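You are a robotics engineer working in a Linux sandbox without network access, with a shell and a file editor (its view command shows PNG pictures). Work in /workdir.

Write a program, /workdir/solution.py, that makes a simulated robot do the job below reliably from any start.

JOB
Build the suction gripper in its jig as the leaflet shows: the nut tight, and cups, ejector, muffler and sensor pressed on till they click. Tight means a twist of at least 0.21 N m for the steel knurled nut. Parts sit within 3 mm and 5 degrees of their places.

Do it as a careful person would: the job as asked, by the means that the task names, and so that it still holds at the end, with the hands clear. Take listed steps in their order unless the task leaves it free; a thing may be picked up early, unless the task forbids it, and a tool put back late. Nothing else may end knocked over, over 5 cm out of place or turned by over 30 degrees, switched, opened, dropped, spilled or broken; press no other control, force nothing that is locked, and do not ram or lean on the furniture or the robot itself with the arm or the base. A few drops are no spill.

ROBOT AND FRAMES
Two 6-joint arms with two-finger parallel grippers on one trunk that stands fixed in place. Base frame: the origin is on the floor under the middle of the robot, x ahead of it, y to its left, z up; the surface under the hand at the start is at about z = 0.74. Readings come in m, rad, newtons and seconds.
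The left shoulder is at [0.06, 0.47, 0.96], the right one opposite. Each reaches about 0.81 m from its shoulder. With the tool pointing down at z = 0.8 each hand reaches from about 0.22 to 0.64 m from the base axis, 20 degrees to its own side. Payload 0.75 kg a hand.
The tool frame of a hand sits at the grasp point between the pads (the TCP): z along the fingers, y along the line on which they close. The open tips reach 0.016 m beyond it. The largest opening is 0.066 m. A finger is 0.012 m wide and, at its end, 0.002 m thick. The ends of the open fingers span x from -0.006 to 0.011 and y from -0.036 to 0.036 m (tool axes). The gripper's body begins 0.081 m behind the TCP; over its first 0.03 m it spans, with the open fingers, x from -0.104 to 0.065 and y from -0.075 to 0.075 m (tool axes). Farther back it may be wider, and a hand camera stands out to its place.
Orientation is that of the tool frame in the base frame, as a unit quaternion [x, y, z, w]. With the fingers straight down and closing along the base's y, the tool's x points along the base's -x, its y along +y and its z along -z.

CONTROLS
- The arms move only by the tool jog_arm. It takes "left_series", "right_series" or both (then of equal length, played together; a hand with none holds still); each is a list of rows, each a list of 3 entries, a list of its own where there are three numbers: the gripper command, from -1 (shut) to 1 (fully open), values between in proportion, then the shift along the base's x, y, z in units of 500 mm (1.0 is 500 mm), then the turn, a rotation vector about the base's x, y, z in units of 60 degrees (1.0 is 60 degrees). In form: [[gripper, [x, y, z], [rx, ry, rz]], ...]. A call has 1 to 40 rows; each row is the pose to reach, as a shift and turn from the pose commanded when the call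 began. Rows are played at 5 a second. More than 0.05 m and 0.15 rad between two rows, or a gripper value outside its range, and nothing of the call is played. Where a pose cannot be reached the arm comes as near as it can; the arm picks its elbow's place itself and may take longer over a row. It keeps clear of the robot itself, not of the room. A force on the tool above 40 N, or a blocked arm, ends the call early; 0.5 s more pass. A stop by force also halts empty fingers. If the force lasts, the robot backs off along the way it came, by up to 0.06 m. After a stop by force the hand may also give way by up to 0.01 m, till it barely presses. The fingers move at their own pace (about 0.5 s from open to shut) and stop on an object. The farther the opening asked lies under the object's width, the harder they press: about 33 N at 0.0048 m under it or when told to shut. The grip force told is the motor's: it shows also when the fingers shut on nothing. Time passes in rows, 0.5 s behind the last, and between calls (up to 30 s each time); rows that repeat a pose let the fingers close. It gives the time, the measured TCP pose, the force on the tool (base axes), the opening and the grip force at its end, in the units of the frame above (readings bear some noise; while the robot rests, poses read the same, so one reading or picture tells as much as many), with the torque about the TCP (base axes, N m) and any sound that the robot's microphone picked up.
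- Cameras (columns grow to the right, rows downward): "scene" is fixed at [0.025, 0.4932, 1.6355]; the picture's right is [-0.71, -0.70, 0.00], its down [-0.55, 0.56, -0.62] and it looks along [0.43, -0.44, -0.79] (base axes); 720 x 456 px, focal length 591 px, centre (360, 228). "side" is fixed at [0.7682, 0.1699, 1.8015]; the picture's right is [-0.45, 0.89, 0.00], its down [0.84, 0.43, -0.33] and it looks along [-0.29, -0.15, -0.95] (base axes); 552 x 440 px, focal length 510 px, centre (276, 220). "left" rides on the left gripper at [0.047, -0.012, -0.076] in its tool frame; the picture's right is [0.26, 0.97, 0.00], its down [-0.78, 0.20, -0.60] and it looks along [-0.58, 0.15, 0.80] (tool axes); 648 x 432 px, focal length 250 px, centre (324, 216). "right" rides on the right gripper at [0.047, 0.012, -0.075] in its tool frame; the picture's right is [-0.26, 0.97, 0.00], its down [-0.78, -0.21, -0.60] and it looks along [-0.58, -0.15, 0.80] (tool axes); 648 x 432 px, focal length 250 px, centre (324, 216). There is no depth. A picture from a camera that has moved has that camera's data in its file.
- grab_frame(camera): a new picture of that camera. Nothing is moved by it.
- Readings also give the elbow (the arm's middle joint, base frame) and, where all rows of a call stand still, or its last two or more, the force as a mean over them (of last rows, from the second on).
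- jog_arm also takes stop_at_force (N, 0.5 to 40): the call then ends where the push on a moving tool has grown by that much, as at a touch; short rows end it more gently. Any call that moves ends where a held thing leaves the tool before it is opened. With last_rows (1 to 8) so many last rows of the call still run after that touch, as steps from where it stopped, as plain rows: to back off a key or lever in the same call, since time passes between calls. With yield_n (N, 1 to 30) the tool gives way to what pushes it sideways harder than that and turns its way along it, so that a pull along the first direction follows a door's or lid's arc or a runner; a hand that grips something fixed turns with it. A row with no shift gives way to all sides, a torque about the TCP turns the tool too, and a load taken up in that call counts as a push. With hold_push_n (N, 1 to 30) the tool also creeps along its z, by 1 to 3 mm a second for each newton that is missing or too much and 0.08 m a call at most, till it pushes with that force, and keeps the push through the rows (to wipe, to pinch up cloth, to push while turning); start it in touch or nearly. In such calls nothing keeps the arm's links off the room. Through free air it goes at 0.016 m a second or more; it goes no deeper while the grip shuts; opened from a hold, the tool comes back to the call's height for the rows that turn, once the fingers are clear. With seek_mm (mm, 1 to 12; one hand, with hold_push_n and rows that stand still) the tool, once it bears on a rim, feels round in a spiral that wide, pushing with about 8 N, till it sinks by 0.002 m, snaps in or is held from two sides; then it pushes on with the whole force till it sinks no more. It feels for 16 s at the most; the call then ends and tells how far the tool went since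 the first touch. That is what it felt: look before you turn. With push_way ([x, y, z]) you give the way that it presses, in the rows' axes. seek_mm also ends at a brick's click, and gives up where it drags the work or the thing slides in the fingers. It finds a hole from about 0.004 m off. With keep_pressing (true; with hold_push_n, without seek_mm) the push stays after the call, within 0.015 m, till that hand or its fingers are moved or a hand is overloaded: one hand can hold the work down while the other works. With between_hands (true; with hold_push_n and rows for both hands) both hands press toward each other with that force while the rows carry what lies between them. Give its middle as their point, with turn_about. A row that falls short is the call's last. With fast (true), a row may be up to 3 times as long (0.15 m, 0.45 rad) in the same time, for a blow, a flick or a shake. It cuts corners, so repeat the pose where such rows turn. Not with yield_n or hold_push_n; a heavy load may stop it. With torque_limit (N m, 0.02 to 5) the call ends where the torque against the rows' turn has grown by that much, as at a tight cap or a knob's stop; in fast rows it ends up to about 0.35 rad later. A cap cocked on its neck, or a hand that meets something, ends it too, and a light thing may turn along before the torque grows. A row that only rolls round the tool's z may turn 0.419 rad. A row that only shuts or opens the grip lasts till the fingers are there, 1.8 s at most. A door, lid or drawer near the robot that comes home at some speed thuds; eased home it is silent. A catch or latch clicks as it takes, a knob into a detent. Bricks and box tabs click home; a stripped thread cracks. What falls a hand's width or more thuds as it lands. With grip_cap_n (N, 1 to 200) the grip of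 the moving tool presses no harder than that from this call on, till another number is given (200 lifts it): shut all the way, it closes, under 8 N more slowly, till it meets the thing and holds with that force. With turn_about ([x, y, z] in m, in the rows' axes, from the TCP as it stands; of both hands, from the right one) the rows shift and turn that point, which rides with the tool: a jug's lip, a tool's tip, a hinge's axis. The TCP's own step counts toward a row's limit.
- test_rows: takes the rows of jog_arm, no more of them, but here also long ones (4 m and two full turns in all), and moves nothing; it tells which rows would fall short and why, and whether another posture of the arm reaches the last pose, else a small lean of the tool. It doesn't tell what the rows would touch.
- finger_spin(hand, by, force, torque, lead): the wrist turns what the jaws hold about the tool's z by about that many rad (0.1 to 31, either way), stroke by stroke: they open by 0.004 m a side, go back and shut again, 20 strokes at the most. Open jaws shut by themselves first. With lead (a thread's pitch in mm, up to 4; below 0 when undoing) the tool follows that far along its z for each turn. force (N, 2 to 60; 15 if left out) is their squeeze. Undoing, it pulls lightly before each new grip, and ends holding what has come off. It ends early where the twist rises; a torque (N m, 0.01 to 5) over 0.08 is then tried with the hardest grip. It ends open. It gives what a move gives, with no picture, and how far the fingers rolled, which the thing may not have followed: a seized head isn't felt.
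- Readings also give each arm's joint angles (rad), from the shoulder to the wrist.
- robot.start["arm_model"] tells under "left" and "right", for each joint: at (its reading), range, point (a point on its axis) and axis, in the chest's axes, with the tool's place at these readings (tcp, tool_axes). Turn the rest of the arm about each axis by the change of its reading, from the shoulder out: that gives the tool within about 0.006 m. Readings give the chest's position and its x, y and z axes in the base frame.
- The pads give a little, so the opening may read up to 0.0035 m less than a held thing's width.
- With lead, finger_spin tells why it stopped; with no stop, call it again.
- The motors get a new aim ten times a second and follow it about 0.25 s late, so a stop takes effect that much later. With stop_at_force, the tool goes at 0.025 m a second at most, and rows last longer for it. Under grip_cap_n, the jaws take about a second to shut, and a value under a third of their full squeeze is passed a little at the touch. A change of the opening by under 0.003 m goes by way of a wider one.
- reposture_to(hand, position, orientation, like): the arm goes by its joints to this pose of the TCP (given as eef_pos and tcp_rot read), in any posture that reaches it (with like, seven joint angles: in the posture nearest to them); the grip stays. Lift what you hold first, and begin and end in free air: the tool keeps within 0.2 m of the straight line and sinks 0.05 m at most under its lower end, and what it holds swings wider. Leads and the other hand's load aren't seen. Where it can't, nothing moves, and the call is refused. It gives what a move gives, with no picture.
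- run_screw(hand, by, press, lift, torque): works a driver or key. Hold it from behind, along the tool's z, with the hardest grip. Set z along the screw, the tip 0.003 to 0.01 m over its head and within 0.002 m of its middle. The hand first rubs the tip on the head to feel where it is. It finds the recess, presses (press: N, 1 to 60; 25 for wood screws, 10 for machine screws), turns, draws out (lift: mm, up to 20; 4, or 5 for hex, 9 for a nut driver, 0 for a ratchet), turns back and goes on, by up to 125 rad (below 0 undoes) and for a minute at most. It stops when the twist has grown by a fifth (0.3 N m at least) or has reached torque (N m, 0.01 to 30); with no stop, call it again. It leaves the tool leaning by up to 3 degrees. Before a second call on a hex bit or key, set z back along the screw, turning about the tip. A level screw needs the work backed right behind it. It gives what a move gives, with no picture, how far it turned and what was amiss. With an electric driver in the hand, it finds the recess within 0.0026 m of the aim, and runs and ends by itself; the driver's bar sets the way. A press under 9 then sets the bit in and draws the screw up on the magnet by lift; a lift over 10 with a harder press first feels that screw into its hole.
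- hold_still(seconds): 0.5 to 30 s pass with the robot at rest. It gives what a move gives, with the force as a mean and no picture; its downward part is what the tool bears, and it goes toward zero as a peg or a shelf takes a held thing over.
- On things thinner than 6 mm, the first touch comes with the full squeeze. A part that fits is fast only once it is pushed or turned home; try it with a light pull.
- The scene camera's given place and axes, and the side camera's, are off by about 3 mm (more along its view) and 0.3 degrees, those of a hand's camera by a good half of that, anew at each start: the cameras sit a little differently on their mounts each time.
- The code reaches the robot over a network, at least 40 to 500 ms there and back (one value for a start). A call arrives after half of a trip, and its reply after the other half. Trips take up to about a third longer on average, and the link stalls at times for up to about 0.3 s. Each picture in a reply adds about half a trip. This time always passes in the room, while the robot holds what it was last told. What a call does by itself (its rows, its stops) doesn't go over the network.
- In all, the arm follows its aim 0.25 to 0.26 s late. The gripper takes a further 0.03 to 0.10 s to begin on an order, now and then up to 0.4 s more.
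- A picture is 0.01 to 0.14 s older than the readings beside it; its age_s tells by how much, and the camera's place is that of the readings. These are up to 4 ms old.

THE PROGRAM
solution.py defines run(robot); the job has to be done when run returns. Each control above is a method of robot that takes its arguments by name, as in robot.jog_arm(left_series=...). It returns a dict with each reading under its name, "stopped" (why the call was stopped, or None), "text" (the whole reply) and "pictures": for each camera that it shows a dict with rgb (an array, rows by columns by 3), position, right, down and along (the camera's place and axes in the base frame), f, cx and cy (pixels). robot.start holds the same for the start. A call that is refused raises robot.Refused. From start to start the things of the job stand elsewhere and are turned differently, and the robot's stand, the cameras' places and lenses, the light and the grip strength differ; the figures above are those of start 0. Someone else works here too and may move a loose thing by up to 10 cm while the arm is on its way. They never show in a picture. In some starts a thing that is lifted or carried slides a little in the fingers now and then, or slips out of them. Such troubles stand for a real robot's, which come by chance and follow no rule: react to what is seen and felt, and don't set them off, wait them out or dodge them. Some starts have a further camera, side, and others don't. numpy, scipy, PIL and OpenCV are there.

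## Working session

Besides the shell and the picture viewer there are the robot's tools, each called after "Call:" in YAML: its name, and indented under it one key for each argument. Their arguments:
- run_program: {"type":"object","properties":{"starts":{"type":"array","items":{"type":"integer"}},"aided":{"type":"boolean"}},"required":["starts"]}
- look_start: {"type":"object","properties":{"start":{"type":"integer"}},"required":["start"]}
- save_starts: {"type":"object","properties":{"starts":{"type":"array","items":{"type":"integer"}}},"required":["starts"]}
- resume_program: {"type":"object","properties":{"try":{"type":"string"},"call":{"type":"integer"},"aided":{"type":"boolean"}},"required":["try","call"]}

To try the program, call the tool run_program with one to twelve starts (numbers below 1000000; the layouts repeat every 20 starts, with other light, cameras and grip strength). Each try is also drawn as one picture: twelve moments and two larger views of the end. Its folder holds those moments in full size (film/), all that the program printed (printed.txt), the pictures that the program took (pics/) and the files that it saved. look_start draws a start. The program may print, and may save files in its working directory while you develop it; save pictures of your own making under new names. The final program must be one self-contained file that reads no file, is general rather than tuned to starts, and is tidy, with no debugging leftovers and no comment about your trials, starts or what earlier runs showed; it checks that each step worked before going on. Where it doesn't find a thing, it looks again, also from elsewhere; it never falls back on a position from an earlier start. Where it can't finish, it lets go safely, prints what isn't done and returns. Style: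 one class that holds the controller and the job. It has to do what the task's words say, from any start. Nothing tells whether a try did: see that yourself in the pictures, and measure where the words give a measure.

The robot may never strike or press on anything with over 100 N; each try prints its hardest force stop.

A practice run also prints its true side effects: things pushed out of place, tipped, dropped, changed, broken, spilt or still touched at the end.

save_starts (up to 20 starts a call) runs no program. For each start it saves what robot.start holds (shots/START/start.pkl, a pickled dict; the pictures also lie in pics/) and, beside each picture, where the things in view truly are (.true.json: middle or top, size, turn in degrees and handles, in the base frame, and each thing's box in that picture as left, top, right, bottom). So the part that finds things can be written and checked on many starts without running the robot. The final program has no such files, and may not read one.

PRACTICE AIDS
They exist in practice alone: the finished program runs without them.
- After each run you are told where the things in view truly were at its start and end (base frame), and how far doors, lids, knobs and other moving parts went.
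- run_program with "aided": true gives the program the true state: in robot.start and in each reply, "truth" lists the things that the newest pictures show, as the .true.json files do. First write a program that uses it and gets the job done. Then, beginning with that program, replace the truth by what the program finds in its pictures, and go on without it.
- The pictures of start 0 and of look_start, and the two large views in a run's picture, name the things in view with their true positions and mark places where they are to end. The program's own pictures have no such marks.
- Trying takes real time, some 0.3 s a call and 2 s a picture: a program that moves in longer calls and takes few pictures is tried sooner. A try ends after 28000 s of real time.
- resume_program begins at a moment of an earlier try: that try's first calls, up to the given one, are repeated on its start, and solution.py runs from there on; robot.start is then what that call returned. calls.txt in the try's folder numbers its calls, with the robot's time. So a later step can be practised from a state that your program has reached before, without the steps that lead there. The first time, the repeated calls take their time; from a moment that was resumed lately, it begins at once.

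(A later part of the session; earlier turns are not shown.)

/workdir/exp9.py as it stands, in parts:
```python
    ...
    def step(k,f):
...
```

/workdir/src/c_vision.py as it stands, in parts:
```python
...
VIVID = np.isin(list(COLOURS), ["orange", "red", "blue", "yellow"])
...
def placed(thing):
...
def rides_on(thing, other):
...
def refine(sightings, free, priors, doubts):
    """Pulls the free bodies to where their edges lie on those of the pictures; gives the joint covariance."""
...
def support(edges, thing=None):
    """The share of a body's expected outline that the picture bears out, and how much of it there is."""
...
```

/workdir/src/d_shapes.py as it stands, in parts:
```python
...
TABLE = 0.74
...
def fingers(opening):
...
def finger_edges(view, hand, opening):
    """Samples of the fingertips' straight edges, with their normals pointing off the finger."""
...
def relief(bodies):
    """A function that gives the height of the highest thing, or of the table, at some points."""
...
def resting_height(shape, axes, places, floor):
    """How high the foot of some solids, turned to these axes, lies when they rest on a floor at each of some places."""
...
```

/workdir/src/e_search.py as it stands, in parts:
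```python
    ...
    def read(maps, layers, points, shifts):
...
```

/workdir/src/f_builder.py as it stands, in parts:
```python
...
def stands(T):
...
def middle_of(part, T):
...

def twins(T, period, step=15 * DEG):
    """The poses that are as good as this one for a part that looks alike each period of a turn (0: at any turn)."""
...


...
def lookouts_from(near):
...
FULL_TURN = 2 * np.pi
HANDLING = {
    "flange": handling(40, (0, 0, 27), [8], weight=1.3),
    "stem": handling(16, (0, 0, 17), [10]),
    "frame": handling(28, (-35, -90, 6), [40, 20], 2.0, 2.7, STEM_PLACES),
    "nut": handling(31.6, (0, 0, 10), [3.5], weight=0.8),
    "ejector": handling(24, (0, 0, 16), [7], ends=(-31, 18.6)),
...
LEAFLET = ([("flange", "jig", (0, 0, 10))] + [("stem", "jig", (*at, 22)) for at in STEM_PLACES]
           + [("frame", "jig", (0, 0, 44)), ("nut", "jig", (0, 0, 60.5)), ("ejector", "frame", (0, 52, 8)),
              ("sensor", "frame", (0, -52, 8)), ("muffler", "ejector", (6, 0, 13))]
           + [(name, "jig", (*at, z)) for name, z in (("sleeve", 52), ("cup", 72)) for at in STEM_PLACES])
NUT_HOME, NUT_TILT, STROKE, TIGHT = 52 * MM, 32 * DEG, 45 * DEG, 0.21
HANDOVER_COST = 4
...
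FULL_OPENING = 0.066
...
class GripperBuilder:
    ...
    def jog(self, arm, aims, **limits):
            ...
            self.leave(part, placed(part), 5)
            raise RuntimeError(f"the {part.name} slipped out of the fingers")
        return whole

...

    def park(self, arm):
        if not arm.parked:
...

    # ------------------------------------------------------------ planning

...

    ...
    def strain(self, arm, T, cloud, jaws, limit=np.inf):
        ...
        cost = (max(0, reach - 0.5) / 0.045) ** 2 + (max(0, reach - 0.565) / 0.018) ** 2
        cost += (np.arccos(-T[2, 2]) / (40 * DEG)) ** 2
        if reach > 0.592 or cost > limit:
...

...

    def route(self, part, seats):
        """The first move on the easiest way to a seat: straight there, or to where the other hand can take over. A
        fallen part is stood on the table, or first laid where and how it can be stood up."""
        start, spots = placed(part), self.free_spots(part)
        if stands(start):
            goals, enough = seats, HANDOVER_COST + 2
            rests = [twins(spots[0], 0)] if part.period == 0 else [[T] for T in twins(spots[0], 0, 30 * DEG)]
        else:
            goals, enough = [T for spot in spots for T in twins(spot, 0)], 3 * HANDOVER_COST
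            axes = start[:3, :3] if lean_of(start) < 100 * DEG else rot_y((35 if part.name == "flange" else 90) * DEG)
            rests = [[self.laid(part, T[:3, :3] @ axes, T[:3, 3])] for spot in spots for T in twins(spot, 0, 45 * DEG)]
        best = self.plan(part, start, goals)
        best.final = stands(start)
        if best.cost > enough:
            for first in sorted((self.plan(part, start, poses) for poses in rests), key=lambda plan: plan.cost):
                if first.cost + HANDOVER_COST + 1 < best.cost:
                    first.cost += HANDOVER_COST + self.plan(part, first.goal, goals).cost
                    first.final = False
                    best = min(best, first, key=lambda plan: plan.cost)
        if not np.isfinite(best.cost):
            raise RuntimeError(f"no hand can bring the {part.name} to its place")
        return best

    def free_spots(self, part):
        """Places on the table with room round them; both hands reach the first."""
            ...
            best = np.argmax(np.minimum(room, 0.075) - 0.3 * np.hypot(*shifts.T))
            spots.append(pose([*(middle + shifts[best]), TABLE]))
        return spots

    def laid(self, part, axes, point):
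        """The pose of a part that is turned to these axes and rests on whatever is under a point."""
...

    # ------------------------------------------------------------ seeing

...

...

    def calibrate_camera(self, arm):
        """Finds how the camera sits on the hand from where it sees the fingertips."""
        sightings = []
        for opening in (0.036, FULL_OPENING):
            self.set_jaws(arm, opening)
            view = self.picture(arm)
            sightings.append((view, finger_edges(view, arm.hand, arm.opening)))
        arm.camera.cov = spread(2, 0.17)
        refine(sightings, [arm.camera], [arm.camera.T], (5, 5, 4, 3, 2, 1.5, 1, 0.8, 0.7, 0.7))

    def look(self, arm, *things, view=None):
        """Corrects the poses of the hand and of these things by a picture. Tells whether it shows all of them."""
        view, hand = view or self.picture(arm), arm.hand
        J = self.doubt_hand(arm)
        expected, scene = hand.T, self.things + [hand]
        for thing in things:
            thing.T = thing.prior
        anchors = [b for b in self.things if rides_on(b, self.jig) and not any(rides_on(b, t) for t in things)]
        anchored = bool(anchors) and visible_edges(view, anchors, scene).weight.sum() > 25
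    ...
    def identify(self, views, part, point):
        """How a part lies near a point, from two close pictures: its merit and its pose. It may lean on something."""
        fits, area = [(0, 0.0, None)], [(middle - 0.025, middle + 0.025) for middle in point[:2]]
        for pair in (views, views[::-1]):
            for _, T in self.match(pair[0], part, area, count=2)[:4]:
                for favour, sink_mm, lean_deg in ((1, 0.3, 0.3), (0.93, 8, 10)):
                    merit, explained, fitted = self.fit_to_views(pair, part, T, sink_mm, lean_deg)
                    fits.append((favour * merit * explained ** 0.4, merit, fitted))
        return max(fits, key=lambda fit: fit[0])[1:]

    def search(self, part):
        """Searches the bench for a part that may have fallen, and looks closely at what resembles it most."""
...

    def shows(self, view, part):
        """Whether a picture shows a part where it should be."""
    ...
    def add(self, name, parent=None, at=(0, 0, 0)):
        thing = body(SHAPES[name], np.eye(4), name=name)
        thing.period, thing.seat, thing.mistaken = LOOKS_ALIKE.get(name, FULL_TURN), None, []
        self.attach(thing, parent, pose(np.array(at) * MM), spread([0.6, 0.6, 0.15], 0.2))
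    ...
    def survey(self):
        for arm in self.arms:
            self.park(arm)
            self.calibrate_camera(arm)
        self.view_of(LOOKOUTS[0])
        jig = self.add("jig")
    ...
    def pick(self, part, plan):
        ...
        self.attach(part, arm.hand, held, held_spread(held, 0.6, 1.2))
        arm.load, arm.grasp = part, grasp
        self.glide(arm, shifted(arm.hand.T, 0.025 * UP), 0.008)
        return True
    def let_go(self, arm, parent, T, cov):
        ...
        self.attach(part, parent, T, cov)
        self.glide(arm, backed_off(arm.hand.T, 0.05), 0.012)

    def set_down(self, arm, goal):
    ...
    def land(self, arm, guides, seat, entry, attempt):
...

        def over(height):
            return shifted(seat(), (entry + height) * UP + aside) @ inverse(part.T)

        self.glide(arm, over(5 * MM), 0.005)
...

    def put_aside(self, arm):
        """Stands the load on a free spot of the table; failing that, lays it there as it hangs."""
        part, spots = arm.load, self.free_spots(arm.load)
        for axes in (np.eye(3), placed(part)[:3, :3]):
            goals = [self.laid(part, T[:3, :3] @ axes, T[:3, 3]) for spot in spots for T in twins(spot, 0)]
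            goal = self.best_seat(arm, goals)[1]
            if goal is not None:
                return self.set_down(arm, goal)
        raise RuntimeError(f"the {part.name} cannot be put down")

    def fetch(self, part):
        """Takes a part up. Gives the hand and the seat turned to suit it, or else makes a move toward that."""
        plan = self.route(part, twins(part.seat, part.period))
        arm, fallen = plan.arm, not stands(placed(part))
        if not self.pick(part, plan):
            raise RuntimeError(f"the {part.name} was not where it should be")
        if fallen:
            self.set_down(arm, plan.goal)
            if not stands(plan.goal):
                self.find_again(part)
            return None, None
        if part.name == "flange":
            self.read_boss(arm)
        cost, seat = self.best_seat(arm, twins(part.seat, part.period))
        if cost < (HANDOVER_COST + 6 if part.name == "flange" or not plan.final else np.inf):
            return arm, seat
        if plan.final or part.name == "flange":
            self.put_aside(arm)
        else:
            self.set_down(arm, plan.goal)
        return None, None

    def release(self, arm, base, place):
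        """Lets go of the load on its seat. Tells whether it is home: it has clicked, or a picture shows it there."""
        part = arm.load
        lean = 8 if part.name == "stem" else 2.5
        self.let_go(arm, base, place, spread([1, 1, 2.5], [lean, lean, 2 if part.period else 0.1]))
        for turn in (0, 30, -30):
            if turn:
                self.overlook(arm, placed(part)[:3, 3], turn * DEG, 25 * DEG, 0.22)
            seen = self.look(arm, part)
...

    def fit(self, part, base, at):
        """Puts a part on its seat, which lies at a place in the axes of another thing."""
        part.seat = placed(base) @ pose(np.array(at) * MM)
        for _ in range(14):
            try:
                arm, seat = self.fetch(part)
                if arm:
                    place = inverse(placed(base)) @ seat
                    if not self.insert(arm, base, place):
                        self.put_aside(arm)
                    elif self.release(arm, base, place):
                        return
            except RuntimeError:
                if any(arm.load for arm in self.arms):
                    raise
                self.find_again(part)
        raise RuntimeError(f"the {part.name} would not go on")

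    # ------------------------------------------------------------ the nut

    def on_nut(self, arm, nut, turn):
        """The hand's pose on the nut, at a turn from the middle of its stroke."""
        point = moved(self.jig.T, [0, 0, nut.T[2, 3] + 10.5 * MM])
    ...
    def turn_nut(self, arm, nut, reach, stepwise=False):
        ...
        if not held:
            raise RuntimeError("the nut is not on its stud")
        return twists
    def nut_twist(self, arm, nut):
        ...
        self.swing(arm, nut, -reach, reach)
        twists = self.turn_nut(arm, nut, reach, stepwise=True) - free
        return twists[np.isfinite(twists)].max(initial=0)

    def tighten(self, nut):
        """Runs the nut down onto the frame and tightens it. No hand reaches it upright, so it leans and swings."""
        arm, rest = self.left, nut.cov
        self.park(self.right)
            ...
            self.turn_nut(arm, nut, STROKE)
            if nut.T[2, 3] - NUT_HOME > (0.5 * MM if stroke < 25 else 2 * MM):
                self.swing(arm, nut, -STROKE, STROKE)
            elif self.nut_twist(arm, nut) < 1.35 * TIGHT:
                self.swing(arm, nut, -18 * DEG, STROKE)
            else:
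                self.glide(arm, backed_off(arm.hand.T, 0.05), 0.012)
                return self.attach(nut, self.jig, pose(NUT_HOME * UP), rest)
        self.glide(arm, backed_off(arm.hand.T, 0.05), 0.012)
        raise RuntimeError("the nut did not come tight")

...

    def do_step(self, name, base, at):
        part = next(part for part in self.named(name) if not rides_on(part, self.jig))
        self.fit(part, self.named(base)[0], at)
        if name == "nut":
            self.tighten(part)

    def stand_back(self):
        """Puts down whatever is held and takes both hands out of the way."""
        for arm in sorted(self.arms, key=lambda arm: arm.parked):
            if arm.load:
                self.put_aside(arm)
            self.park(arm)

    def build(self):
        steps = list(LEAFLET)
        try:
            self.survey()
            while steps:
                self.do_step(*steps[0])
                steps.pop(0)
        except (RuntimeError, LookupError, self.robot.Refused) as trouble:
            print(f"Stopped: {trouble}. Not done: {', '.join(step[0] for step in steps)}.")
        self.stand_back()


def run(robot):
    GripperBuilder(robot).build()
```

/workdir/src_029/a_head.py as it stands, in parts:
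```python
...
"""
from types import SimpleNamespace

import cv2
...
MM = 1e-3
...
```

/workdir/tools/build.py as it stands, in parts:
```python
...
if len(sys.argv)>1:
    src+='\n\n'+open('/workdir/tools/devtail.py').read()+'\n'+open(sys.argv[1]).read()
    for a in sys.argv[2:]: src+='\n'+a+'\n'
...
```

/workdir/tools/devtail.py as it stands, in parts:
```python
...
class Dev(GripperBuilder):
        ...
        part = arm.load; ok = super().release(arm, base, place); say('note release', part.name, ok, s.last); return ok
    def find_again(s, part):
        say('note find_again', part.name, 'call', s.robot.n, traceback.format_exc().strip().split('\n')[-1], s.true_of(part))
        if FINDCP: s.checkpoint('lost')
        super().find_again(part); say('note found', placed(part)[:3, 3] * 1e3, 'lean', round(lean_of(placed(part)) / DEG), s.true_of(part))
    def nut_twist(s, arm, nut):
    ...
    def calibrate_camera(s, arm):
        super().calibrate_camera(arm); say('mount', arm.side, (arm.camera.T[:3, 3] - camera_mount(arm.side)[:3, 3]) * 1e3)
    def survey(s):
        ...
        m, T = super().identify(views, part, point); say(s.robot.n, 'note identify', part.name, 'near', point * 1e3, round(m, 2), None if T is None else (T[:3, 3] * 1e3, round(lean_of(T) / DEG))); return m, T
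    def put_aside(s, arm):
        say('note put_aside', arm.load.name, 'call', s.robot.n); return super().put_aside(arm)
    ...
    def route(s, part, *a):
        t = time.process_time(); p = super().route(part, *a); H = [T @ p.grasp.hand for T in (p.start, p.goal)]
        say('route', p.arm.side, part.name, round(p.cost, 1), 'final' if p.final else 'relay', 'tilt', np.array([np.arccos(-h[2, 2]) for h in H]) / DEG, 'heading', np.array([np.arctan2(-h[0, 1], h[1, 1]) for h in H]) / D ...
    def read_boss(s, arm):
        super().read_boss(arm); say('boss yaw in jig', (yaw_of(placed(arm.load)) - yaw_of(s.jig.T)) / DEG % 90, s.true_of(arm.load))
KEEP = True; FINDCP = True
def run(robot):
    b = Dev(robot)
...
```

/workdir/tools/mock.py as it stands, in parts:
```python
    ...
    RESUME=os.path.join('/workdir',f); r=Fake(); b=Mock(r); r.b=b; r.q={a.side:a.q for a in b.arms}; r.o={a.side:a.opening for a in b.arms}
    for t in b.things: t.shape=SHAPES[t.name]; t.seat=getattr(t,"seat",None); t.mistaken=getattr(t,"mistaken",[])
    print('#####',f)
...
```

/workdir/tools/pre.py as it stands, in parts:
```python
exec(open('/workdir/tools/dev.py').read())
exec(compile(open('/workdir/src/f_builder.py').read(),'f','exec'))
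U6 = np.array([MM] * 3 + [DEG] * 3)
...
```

View /workdir/v/a.png

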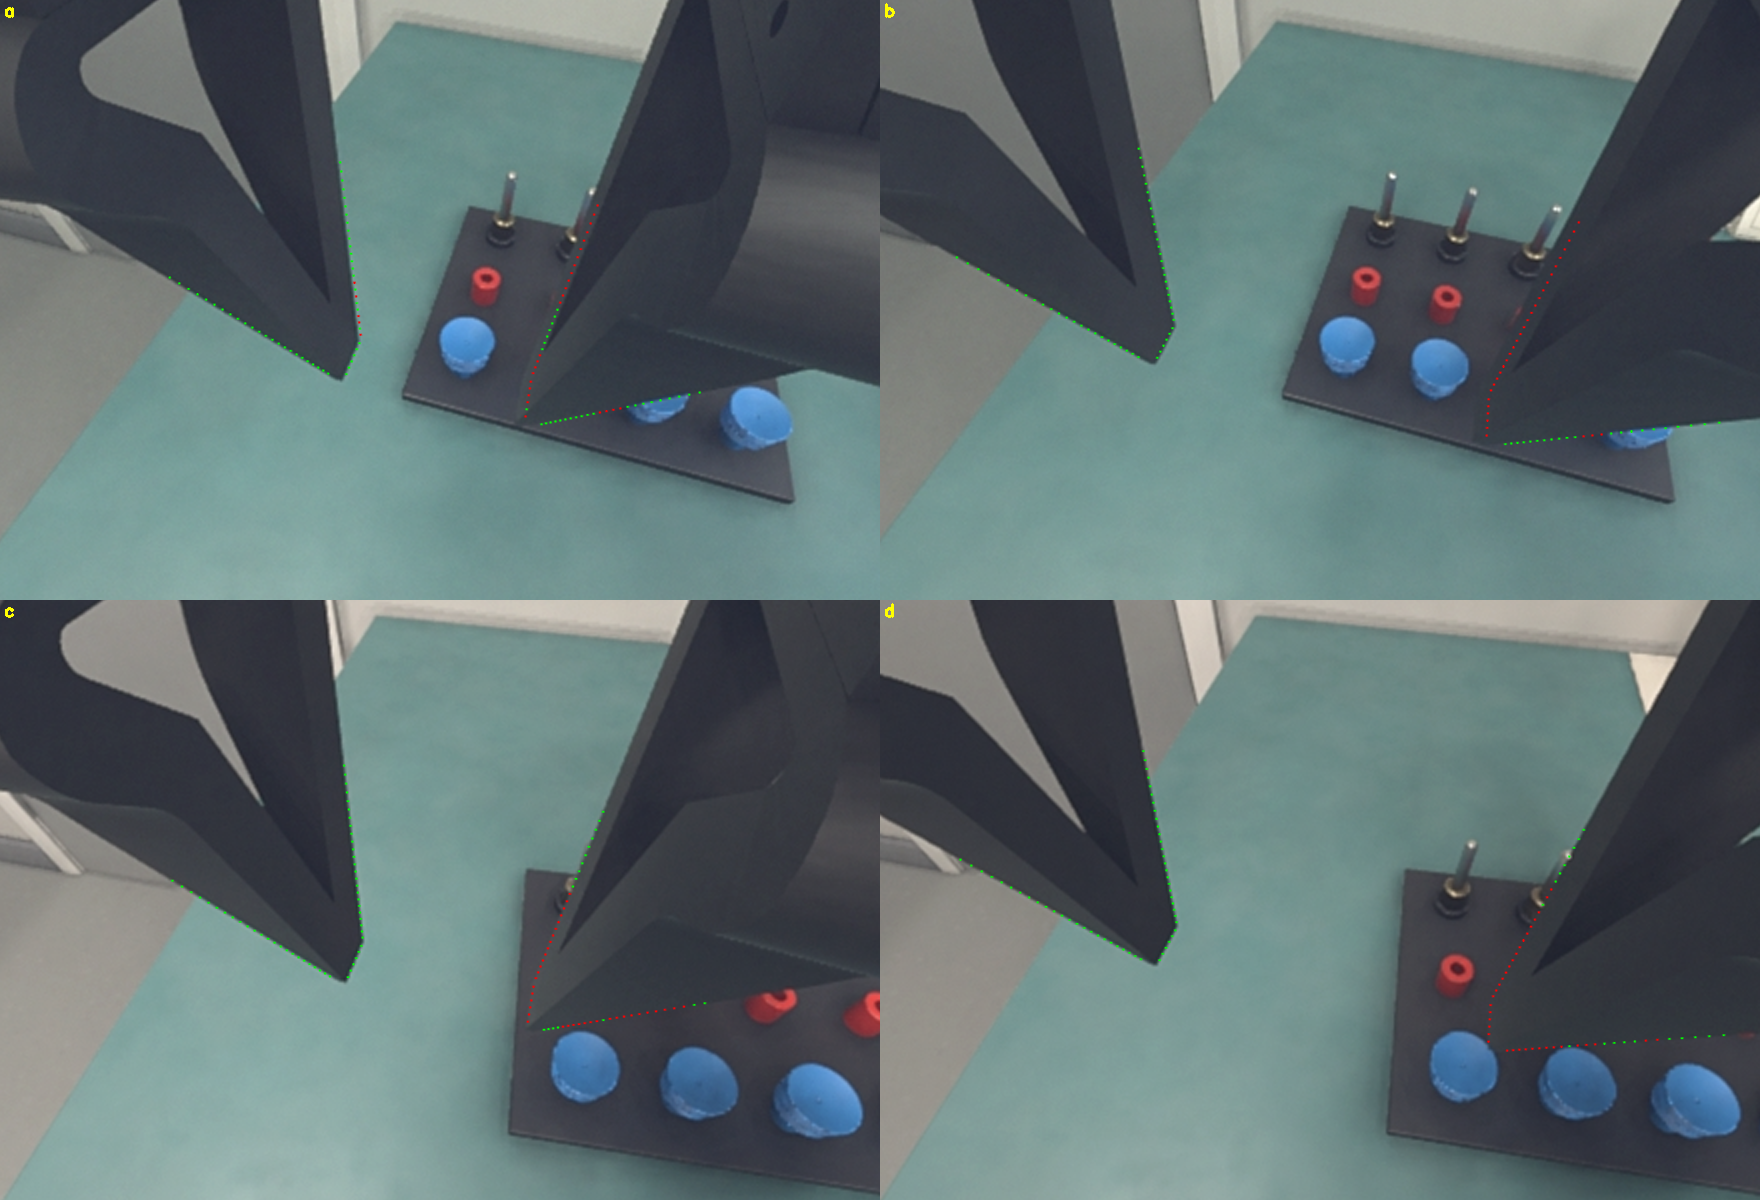

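```bash
cd /workdir; cp -r src src_031; python3 - <<'E'
p='src/f_builder.py'; s=open(p).read()
def rep(a,b,n=1):
    global s
    assert s.count(a)==n,(a,s.count(a)); s=s.replace(a,b)
def between(a,b,new):
    global s
    i=s.index(a); j=s.index(b,i); s=s[:i]+new+s[j:]

# calibration
between('    def calibrate_camera(self, arm):','    def look(self, arm','''    def calibrate_camera(self, arm):
        """Finds how the camera sits on the hand from where it sees the fingertips, against a background that shows
        them well."""
        fits, arm.camera.cov = [], spread(2, 0.17)
        for turn in np.array([55, 20, -20, -55]) * DEG * np.sign(arm.shoulder[1]):
            self.travel(arm, hand_pose(self.parking_place(arm), turn, 0))
            sightings, arm.camera.T = [], camera_mount(arm.side)
            for opening in (0.036, FULL_OPENING):
                self.set_jaws(arm, opening)
                view = self.picture(arm)
                sightings.append((view, finger_edges(view, arm.hand, arm.opening)))
            refine(sightings, [arm.camera], [arm.camera.T], (5, 5, 4, 3, 2, 1.5, 1, 0.8, 0.7, 0.7))
            fits.append((np.mean([support(edges)[0] for _, edges in sightings]), arm.camera.T))
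            if fits[-1][0] > 0.8:
                break
        arm.camera.T = max(fits, key=lambda fit: fit[0])[1]

''')
between('    def park(self, arm):','    # ------------------------------------------------------------ planning','''    def parking_place(self, arm):
        return np.array([0.36, 0.92 * arm.shoulder[1], TABLE + 0.2])

    def park(self, arm):
        if not arm.parked:
            self.travel(arm, hand_pose(self.parking_place(arm), 0, 0))
            arm.parked = True

''')
rep("cost += (np.arccos(-T[2, 2]) / (40 * DEG)) ** 2","cost += ((np.pi - lean_of(T)) / (40 * DEG)) ** 2")

# route
between('    def route(self, part, seats):','    def free_spots','''    def route(self, part, seats):
        """The first move on the easiest way to a seat: straight there, or to where the other hand can take over. A
        fallen part is turned upright in one move or two, and first laid elsewhere where that helps."""
        start, spots = placed(part), self.free_spots(part)
        if stands(start):
            goals, enough, rests = seats, HANDOVER_COST + 2, self.ways_to_lay(part, np.eye(3), spots[:1], 30 * DEG)
        else:
            lean = 0 if lean_of(start) < 105 * DEG else 35 * DEG if part.name == "flange" else 90 * DEG
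            goals, enough = self.ways_to_lay(part, rot_y(lean), spots, 15 * DEG), 3 * HANDOVER_COST
            rests = self.ways_to_lay(part, start[:3, :3], spots, 45 * DEG)
        best = self.plan(part, start, goals)
        best.final = stands(start)
        if best.cost > enough:
            choices = [[T] for T in rests]
            if stands(start) and part.period == 0:
                choices = [twins(rests[0], 0)]
            for first in sorted((self.plan(part, start, poses) for poses in choices), key=lambda plan: plan.cost):
                if first.cost + HANDOVER_COST + 1 < best.cost:
                    first.cost += HANDOVER_COST + self.plan(part, first.goal, goals).cost
                    first.final = False
                    best = min(best, first, key=lambda plan: plan.cost)
        return best

''')
between('    def laid(self, part, axes, point):','    # ------------------------------------------------------------ seeing','''    def ways_to_lay(self, part, axes, spots, step):
        """The poses of a part that has these axes, turned on in steps, and rests on whatever is at some spots."""
        floor, poses = relief(self.apart_from(part)), []
        for spot in spots:
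            for T in twins(pose(), 0, step):
                T = T @ pose(axes=axes)
                place = spot - middle_of(part, T)
                poses.append(pose([*place[:2], resting_height(part.shape, T[:3, :3], place, floor)], T[:3, :3]))
        return poses

    def plan_shove(self, part):
        """The easiest stroke of the shut fingertips that pushes a part toward more room: arm, start and end."""
        T, floor, shut = placed(part), relief(self.apart_from(part)), fingers(0)
        clouds, own = (self.obstacles(), self.obstacles(part)), moved(T, SKINS[part.name])
        ways, target = [rot_z(a)[:, 0] for a in np.arange(0, 360, 20) * DEG], moved(T, HANDLING[part.name].grip)
        ring, best = np.array(ways), (np.inf, None, None, None)
        for way in ways:
            if resting_height(part.shape, T[:3, :3], T[:3, 3] + np.outer([0.015, 0.03], way), floor).max() > T[2, 3] + 3 * MM:
                continue
            crowding = 30 * np.mean(floor(target + 0.03 * way + np.vstack([0.025 * ring, 0.04 * ring])) > own[:, 2].min() + 3 * MM)
            for behind in np.arange(14, 60, 6) * MM:
                stroke = target + np.outer(np.linspace(-behind, 0.02, 9), way)
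                stroke[:, 2] = floor(stroke[:, None] + 6 * MM * ring).max() + 9 * MM
                if stroke[0, 2] > own[:, 2].max() + 4 * MM:
                    continue
                for arm in self.arms:
                    for turn, tilt in itertools.product(np.array([-40, 0, 40]) * DEG, np.array([10, 25, 40]) * DEG):
                        ends = [hand_pose(stroke[k], self.heading_to(arm, target) + turn, tilt) for k in (0, -1)]
                        cost = crowding + 50 * behind
                        for end, cloud in zip(ends, clouds):
                            cost += self.strain(arm, end, cloud, shut, best[0] - cost) if cost < best[0] else 0
                        best = min(best, (cost, arm, *ends), key=lambda plan: plan[0])
        return best[1:]

''')
rep("            spots.append(pose([*(middle + shifts[best]), TABLE]))","            spots.append(np.array([*(middle + shifts[best]), TABLE]))")

# identify / search
rep('''                    fits.append((favour * merit * explained ** 0.4, merit, fitted))
''','''                    if could_rest(part, fitted, floor):
                        fits.append((favour * merit * explained ** 0.4, merit, fitted))
''')
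rep('''        fits, area = [(0, 0.0, None)], [(middle - 0.025, middle + 0.025) for middle in point[:2]]
''','''        fits, area = [(0, 0.0, None)], [(middle - 0.025, middle + 0.025) for middle in point[:2]]
        floor = relief(self.apart_from(part))
''')
rep('''def twins(T, period''','''def could_rest(part, T, floor):
    """Whether a part at a pose lies in one of the ways that it can on a level face, or has something to lean on."""
    leans = np.array([0] + [lean_of(rest) for rest in FALLEN[part.name]])
    heights = floor(moved(T, SKINS[part.name])[:, None] + np.array([(1, 1, 0), (1, -1, 0), (-1, 1, 0), (-1, -1, 0)]) * 4 * MM)
    return np.abs(leans - lean_of(T)).min() < 10 * DEG or np.ptp(heights) > 2 * MM


def twins(T, period''')
between('    def search(self, part):','    def shows(self','''    def search(self, part, expected):
        """Searches the bench for a part that may have fallen, and looks closely at what resembles it most; first where
        it is expected, if anywhere. A place counts for less each time that it has led to nothing."""
        def letdown(point):
            return 0.06 * sum(np.linalg.norm(point - other) < 0.02 for other in part.found_at)

        sure, best, followed = 0.48 if VIVID[part.shape[0].stuff] else 0.55, (0.4, None), []
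        leads = [(1.0, middle_of(part, part.T))] * expected
        for spot in [None] * expected + lookouts_from((part.T[0, 3] - 0.04, part.T[1, 3])) + [None] * 3:
            if spot:
                leads += [(merit, middle_of(part, T)) for merit, T in self.match(self.view_of(spot), part, BENCH)]
            leads = [(merit, point) for merit, point in leads
                     if merit > 0.28 and min(np.hypot(*(point - arm.shoulder)[:2]) for arm in self.arms) < 0.73
                     and all(np.linalg.norm(point - other) > 0.02 for other in followed)]
            if leads:
                followed.append(max(leads, key=lambda lead: lead[0] - letdown(lead[1]))[1])
                views = [self.view_at(followed[-1], turn * DEG, 20 * DEG, 0.21) for turn in (-30, 30)]
                merit, T = self.identify(views, part, followed[-1])
                best = max(best, (merit - letdown(followed[-1]), T), key=lambda result: result[0])
            if best[0] > max(0.45, sure - 0.03 * (len(followed) - 1 + 2 * expected)):
                break
        if best[1] is None:
            raise RuntimeError(f"the {part.name} was not found")
        part.found_at.append(middle_of(part, best[1]))
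        return best[1]

    def find_again(self, part, expected=False):
        """Searches for a part whose pose is not known: first for what it stood in, then for the part itself."""
        self.views, stand = {}, part.parent
        if stand is not None and not rides_on(stand, self.jig):
            self.find(stand, tuple(placed(stand)[:2, 3]))
            if self.shows(self.view_of(tuple(placed(part)[:2, 3])), part):
                return
        part.period = LOOKS_ALIKE.get(part.name, FULL_TURN)
        self.leave(part, self.ways_to_lay(part, placed(part)[:3, :3], [middle_of(part, placed(part))], FULL_TURN)[0], 5)
        self.things = self.apart_from(part)
        try:
            T = self.search(part, expected)
        finally:
            self.things.append(part)
        if part.period == 0 and abs(T[2, 2]) < 0.9:
            T = T @ upright((0, 0, 0), np.arctan2(-T[2, 1], -T[2, 0]))
        self.leave(part, T, 4)

''')
rep("thing.period, thing.seat, thing.mistaken =","thing.period, thing.seat, thing.found_at =")
rep("        arm.load, arm.grasp = part, grasp\n","        arm.load, arm.grasp, part.found_at = part, grasp, []\n")
rep('''            raise RuntimeError(f"the {part.name} slipped out of the fingers")''','''            raise LookupError(f"the {part.name} slipped out of the fingers")''')
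rep('''            raise RuntimeError("the nut is not on its stud")''','''            raise LookupError("the nut is not on its stud")''')

# landing
rep('''        def over(height):
            return shifted(seat(), (entry + height) * UP + aside) @ inverse(part.T)
''','''        twist = upright((0, 0, 0), (0, 4, -4, 0)[attempt % 4] * DEG * (part.name == "flange"))

        def over(height):
            return shifted(seat(), (entry + height) * UP + aside) @ twist @ inverse(part.T)
''')
rep('''MM

        twist = upright''','''MM
        twist = upright''')

between('    def put_aside(self, arm):','    def release(self','''    def put_aside(self, arm):
        """Stands the load on a free spot of the table; failing that, lays it there as it hangs from the hand."""
        part, spots = arm.load, self.free_spots(arm.load)
        goal = self.best_seat(arm, self.ways_to_lay(part, np.eye(3), spots, 15 * DEG))[1]
        if goal is None:
            axes = (hand_pose(spots[0], self.heading_to(arm, spots[0]), 20 * DEG) @ part.T)[:3, :3]
            goal = self.ways_to_lay(part, axes, spots, FULL_TURN)[0]
        self.set_down(arm, goal)

    def shove(self, part):
        """Pushes a part that no hand can grip out of its corner."""
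        arm, start, end = self.plan_shove(part)
        if arm is None:
            raise LookupError(f"no hand can get at the {part.name}")
        self.park(self.other(arm))
        self.travel(arm, backed_off(start, 0.05))
        self.look_at(arm, part)
        self.set_jaws(arm, 0)
        self.glide(arm, start, 0.008)
        self.settle(arm, start, [GRIP_POINT], 2 * MM, 1.5 * MM)
        self.glide(arm, end, 0.004)
        self.glide(arm, backed_off(arm.hand.T, 0.05), 0.012)
        part.found_at = []

    def fetch(self, part):
        """Takes a part up. Gives the hand and the seat turned to suit it, or else makes a move toward that."""
        plan = self.route(part, twins(part.seat, part.period))
        if not np.isfinite(plan.cost):
            self.shove(part)
            self.find_again(part)
            return None, None
        arm, fallen = plan.arm, not stands(placed(part))
        if not self.pick(part, plan):
            raise LookupError(f"the {part.name} was not where it should be")
        if fallen:
            self.set_down(arm, plan.goal)
            self.find_again(part, expected=True)
            return None, None
        if part.name == "flange":
            self.read_boss(arm)
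        cost, seat = self.best_seat(arm, twins(part.seat, part.period))
        if cost < (HANDOVER_COST + 6 if part.name == "flange" or not plan.final else np.inf):
            return arm, seat
        if plan.final or part.name == "flange":
            self.put_aside(arm)
        else:
            self.set_down(arm, plan.goal)
        return None, None

''')
between('    def fit(self, part, base, at):','    # ------------------------------------------------------------ the nut','''    def fit(self, part, base, at):
        """Puts a part on its seat, which lies at a place in the axes of another thing. A part that gets lost on the way
        is searched for."""
        part.seat = placed(base) @ pose(np.array(at) * MM)
        for _ in range(16):
            try:
                arm, seat = self.fetch(part)
                if arm is None:
                    continue
                place = inverse(placed(base)) @ seat
                if not self.insert(arm, base, place):
                    self.put_aside(arm)
                    self.find_again(part, expected=True)
                elif not self.release(arm, base, place):
                    self.find_again(part, expected=True)
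                else:
                    return self.tighten(part) if part.name == "nut" else None
            except LookupError:
                self.find_again(part)
        raise RuntimeError(f"the {part.name} would not go on")

''')
rep('''        twists = self.turn_nut(arm, nut, reach, stepwise=True) - free
        return twists[np.isfinite(twists)].max(initial=0)
''','''        twists = np.convolve(self.turn_nut(arm, nut, reach, stepwise=True) - free, np.ones(3) / 3, "valid")
        return twists[np.isfinite(twists)].max(initial=0)
''')
between('''            if nut.T[2, 3] - NUT_HOME >''','''        self.glide(arm, backed_off(arm.hand.T, 0.05), 0.012)
        raise RuntimeError("the nut did''','''            if nut.T[2, 3] - NUT_HOME > (0.5 * MM if stroke < 25 else 2 * MM):
                self.swing(arm, nut, -STROKE, STROKE)
                continue
            twists.append(self.nut_twist(arm, nut))
            if twists[-1] > 1.4 * TIGHT or sum(twist > 1.1 * TIGHT for twist in twists) > 2:
                self.glide(arm, backed_off(arm.hand.T, 0.05), 0.012)
                return self.attach(nut, self.jig, pose(NUT_HOME * UP), rest)
            self.swing(arm, nut, -18 * DEG, STROKE)
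''')
rep("arm, rest = self.left, nut.cov","arm, rest, twists = self.left, nut.cov, []")
between('    def do_step(self','def run(robot)','''    def do_step(self, name, base, at):
        part = next(part for part in self.named(name) if not rides_on(part, self.jig))
        self.fit(part, self.named(base)[0], at)

    def stand_back(self):
        """Puts down whatever is held and takes both hands out of the way."""
        for arm in sorted(self.arms, key=lambda arm: arm.parked):
            with contextlib.suppress(LookupError, self.robot.Refused):
                if arm.load:
                    self.put_aside(arm)
            with contextlib.suppress(LookupError, self.robot.Refused):
                self.park(arm)

    def build(self):
        steps = list(LEAFLET)
        try:
            self.survey()
            while steps:
                self.do_step(*steps[0])
                steps.pop(0)
        except (RuntimeError, self.robot.Refused) as trouble:
            print(f"Stopped: {trouble}. Not done: {', '.join(step[0] for step in steps)}.")
        self.stand_back()


''')
rep('''            self.park(arm)
            self.calibrate_camera(arm)
''','''            self.calibrate_camera(arm)
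''')
open(p,'w').write(s)
p='src/a_head.py'; s=open(p).read()
rep("from types import SimpleNamespace\n","import contextlib\nimport itertools\nfrom types import SimpleNamespace\n")
open(p,'w').write(s)
p='tools/devtail.py'; s=open(p).read()
rep("def find_again(s, part):","def find_again(s, part, expected=False):")
rep("super().find_again(part);","super().find_again(part, expected);")
rep("    def put_aside(s, arm):","""    def shove(s, part):
        t = time.process_time(); say('note shove', part.name, 'call', s.robot.n); super().shove(part); say('note shoved', s.true_of(part), 'cpu', round(time.process_time() - t))
    def put_aside(s, arm):""")
rep("p = super().route(part, *a); H =","p = super().route(part, *a)\n        if not np.isfinite(p.cost): say('note no route', part.name, 'cpu', round(time.process_time() - t, 1)); return p\n        H =")
rep("super().calibrate_camera(arm); say('mount', arm.side,","n = s.robot.n; super().calibrate_camera(arm); say('mount', arm.side, s.robot.n - n,")
open(p,'w').write(s)
E
sed -i 's/t.mistaken=getattr(t,"mistaken",\[\])/t.found_at=[]/' tools/mock.py; cat tools/t_route.py tools/tr.sh tools/drops.py; ls /tmp/id_*.pkl | wc -l
```

```text
import sys; A=sys.argv[1:]; __name__='x'
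exec(open('/workdir/tools/t_search.py').read())
base=pickle.load(open('runs/029_start4/cp_42.pkl' if os.path.exists('runs/029_start4/cp_42.pkl') else glob.glob('runs/029_start4/cp_4?.pkl')[0],'rb'))['state']
def prepared(r):
    b,part=builder(r)
    for k in ('arms','left','right'): setattr(b,k,base[k])
    if not os.path.exists(f'/tmp/id_{r["tag"]}.pkl'):
        spot=r['spot']; part.seat=None; m,T=b.identify(r['vs'][1:],part,spot); pickle.dump(dict(res=[(m,T)],m=m,T=T),open(f'/tmp/id_{r["tag"]}.pkl','wb'))
    T=pickle.load(open(f'/tmp/id_{r["tag"]}.pkl','rb'))['T']
    if part.period==0 and abs(T[2,2])<0.9: T=T@upright((0,0,0),np.arctan2(-T[2,1],-T[2,0]))
    b.leave(part,T,4); step=[s for s in LEAFLET if s[0]==part.name][-1]
    at={'ejector':(0,52,52),'sensor':(0,-52,52),'muffler':(6,52,65)}.get(part.name,step[2]); part.seat=b.jig.T@pose(np.array(at)*MM); return b,part
if A and A[0] in '01':
  for f in drop_files()[int(A[0])::2]:
    r=load_drop(f)
    if len(A)>1 and r['name'] not in A and r['tag'] not in A: continue
    b,part=prepared(r); T=part.T; t0=time.time()
    try:
        p=b.route(part,twins(part.seat,part.period)); H=[X@p.grasp.hand for X in (p.start,p.goal)]
        s=f"{p.arm.side[0]} {p.cost:.1f} {'final' if p.final else 'relay' if stands(T) else 'stand' if stands(p.goal) else 'LAY'} tilt {[int(np.arcsin(-h[2,0])/DEG) for h in H]}"
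    except RuntimeError as e: s='NONE'
    print(r['tag'],r['name'],(middle_of(part,T)*1e3).astype(int),int(lean_of(T)/DEG),s,f'{time.time()-t0:.0f}s',flush=True)
export OMP_NUM_THREADS=1; (timeout 560 python3 tools/t_route.py 0 "$@" > /tmp/s0.txt 2>&1 & timeout 560 python3 tools/t_route.py 1 "$@" > /tmp/s1.txt 2>&1; wait); sort -k2,2 -k1,1n /tmp/s0.txt /tmp/s1.txt | sed -E 's/ +/ /g; s/\[ /[/'
exec(open('/workdir/tools/pre.py').read())
import glob
def drop_files(): return sorted(glob.glob('/workdir/runs/030_*/drop_*.pkl'),key=lambda f:(int(f.split('start')[1].split('/')[0]),int(f.split('_')[-1][:-4])))
def load_drop(f):
    r=pickle.load(open(f,'rb')); r['tag']=f.split('030_start')[1].replace('/drop_',':')[:-4]; vs=[]
    for t in r['things']: t.shape=SHAPES[t.name]
    for v in r['views']:
        hand=body(fingers(v['opening']),v['hand'],v['cov'],name='hand'); view=make_view(v['pic'],body([],v['camera'],parent=hand)); view.hand=hand; view.truth=v['truth']; vs.append(view)
    r['vs']=vs; return r
78
```

```bash
cd /workdir && wc -l src/*.py tools/*
```

```text
    90 src/a_head.py
   121 src/b_arm.py
   346 src/c_vision.py
   169 src/d_shapes.py
   177 src/e_search.py
  1063 src/f_builder.py
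    50 tools/base.py
     6 tools/build.py
    19 tools/dev.py
   144 tools/devtail.py
    60 tools/dimfit.py
    23 tools/dims.py
    30 tools/dims2.py
     9 tools/drops.py
    28 tools/err.py
    55 tools/fing.py
    68 tools/fit_all.py
    21 tools/fit_jig.py
    22 tools/fit_lag.py
    56 tools/fit_tip.py
    14 tools/geo.py
    20 tools/kin.py
   232 tools/lag.pkl
     3 tools/lg.sh
    56 tools/mock.py
    10 tools/mont.py
    16 tools/plot.py
    14 tools/pre.py
    13 tools/show.py
     3 tools/sm.sh
    16 tools/start_hands.pkl
    21 tools/stat.py
    33 tools/t_cal.py
    22 tools/t_route.py
    33 tools/t_search.py
    11 tools/t_show.py
     1 tools/tr.sh
    13 tools/truthw.py
     1 tools/ts.sh
  3089 total
```

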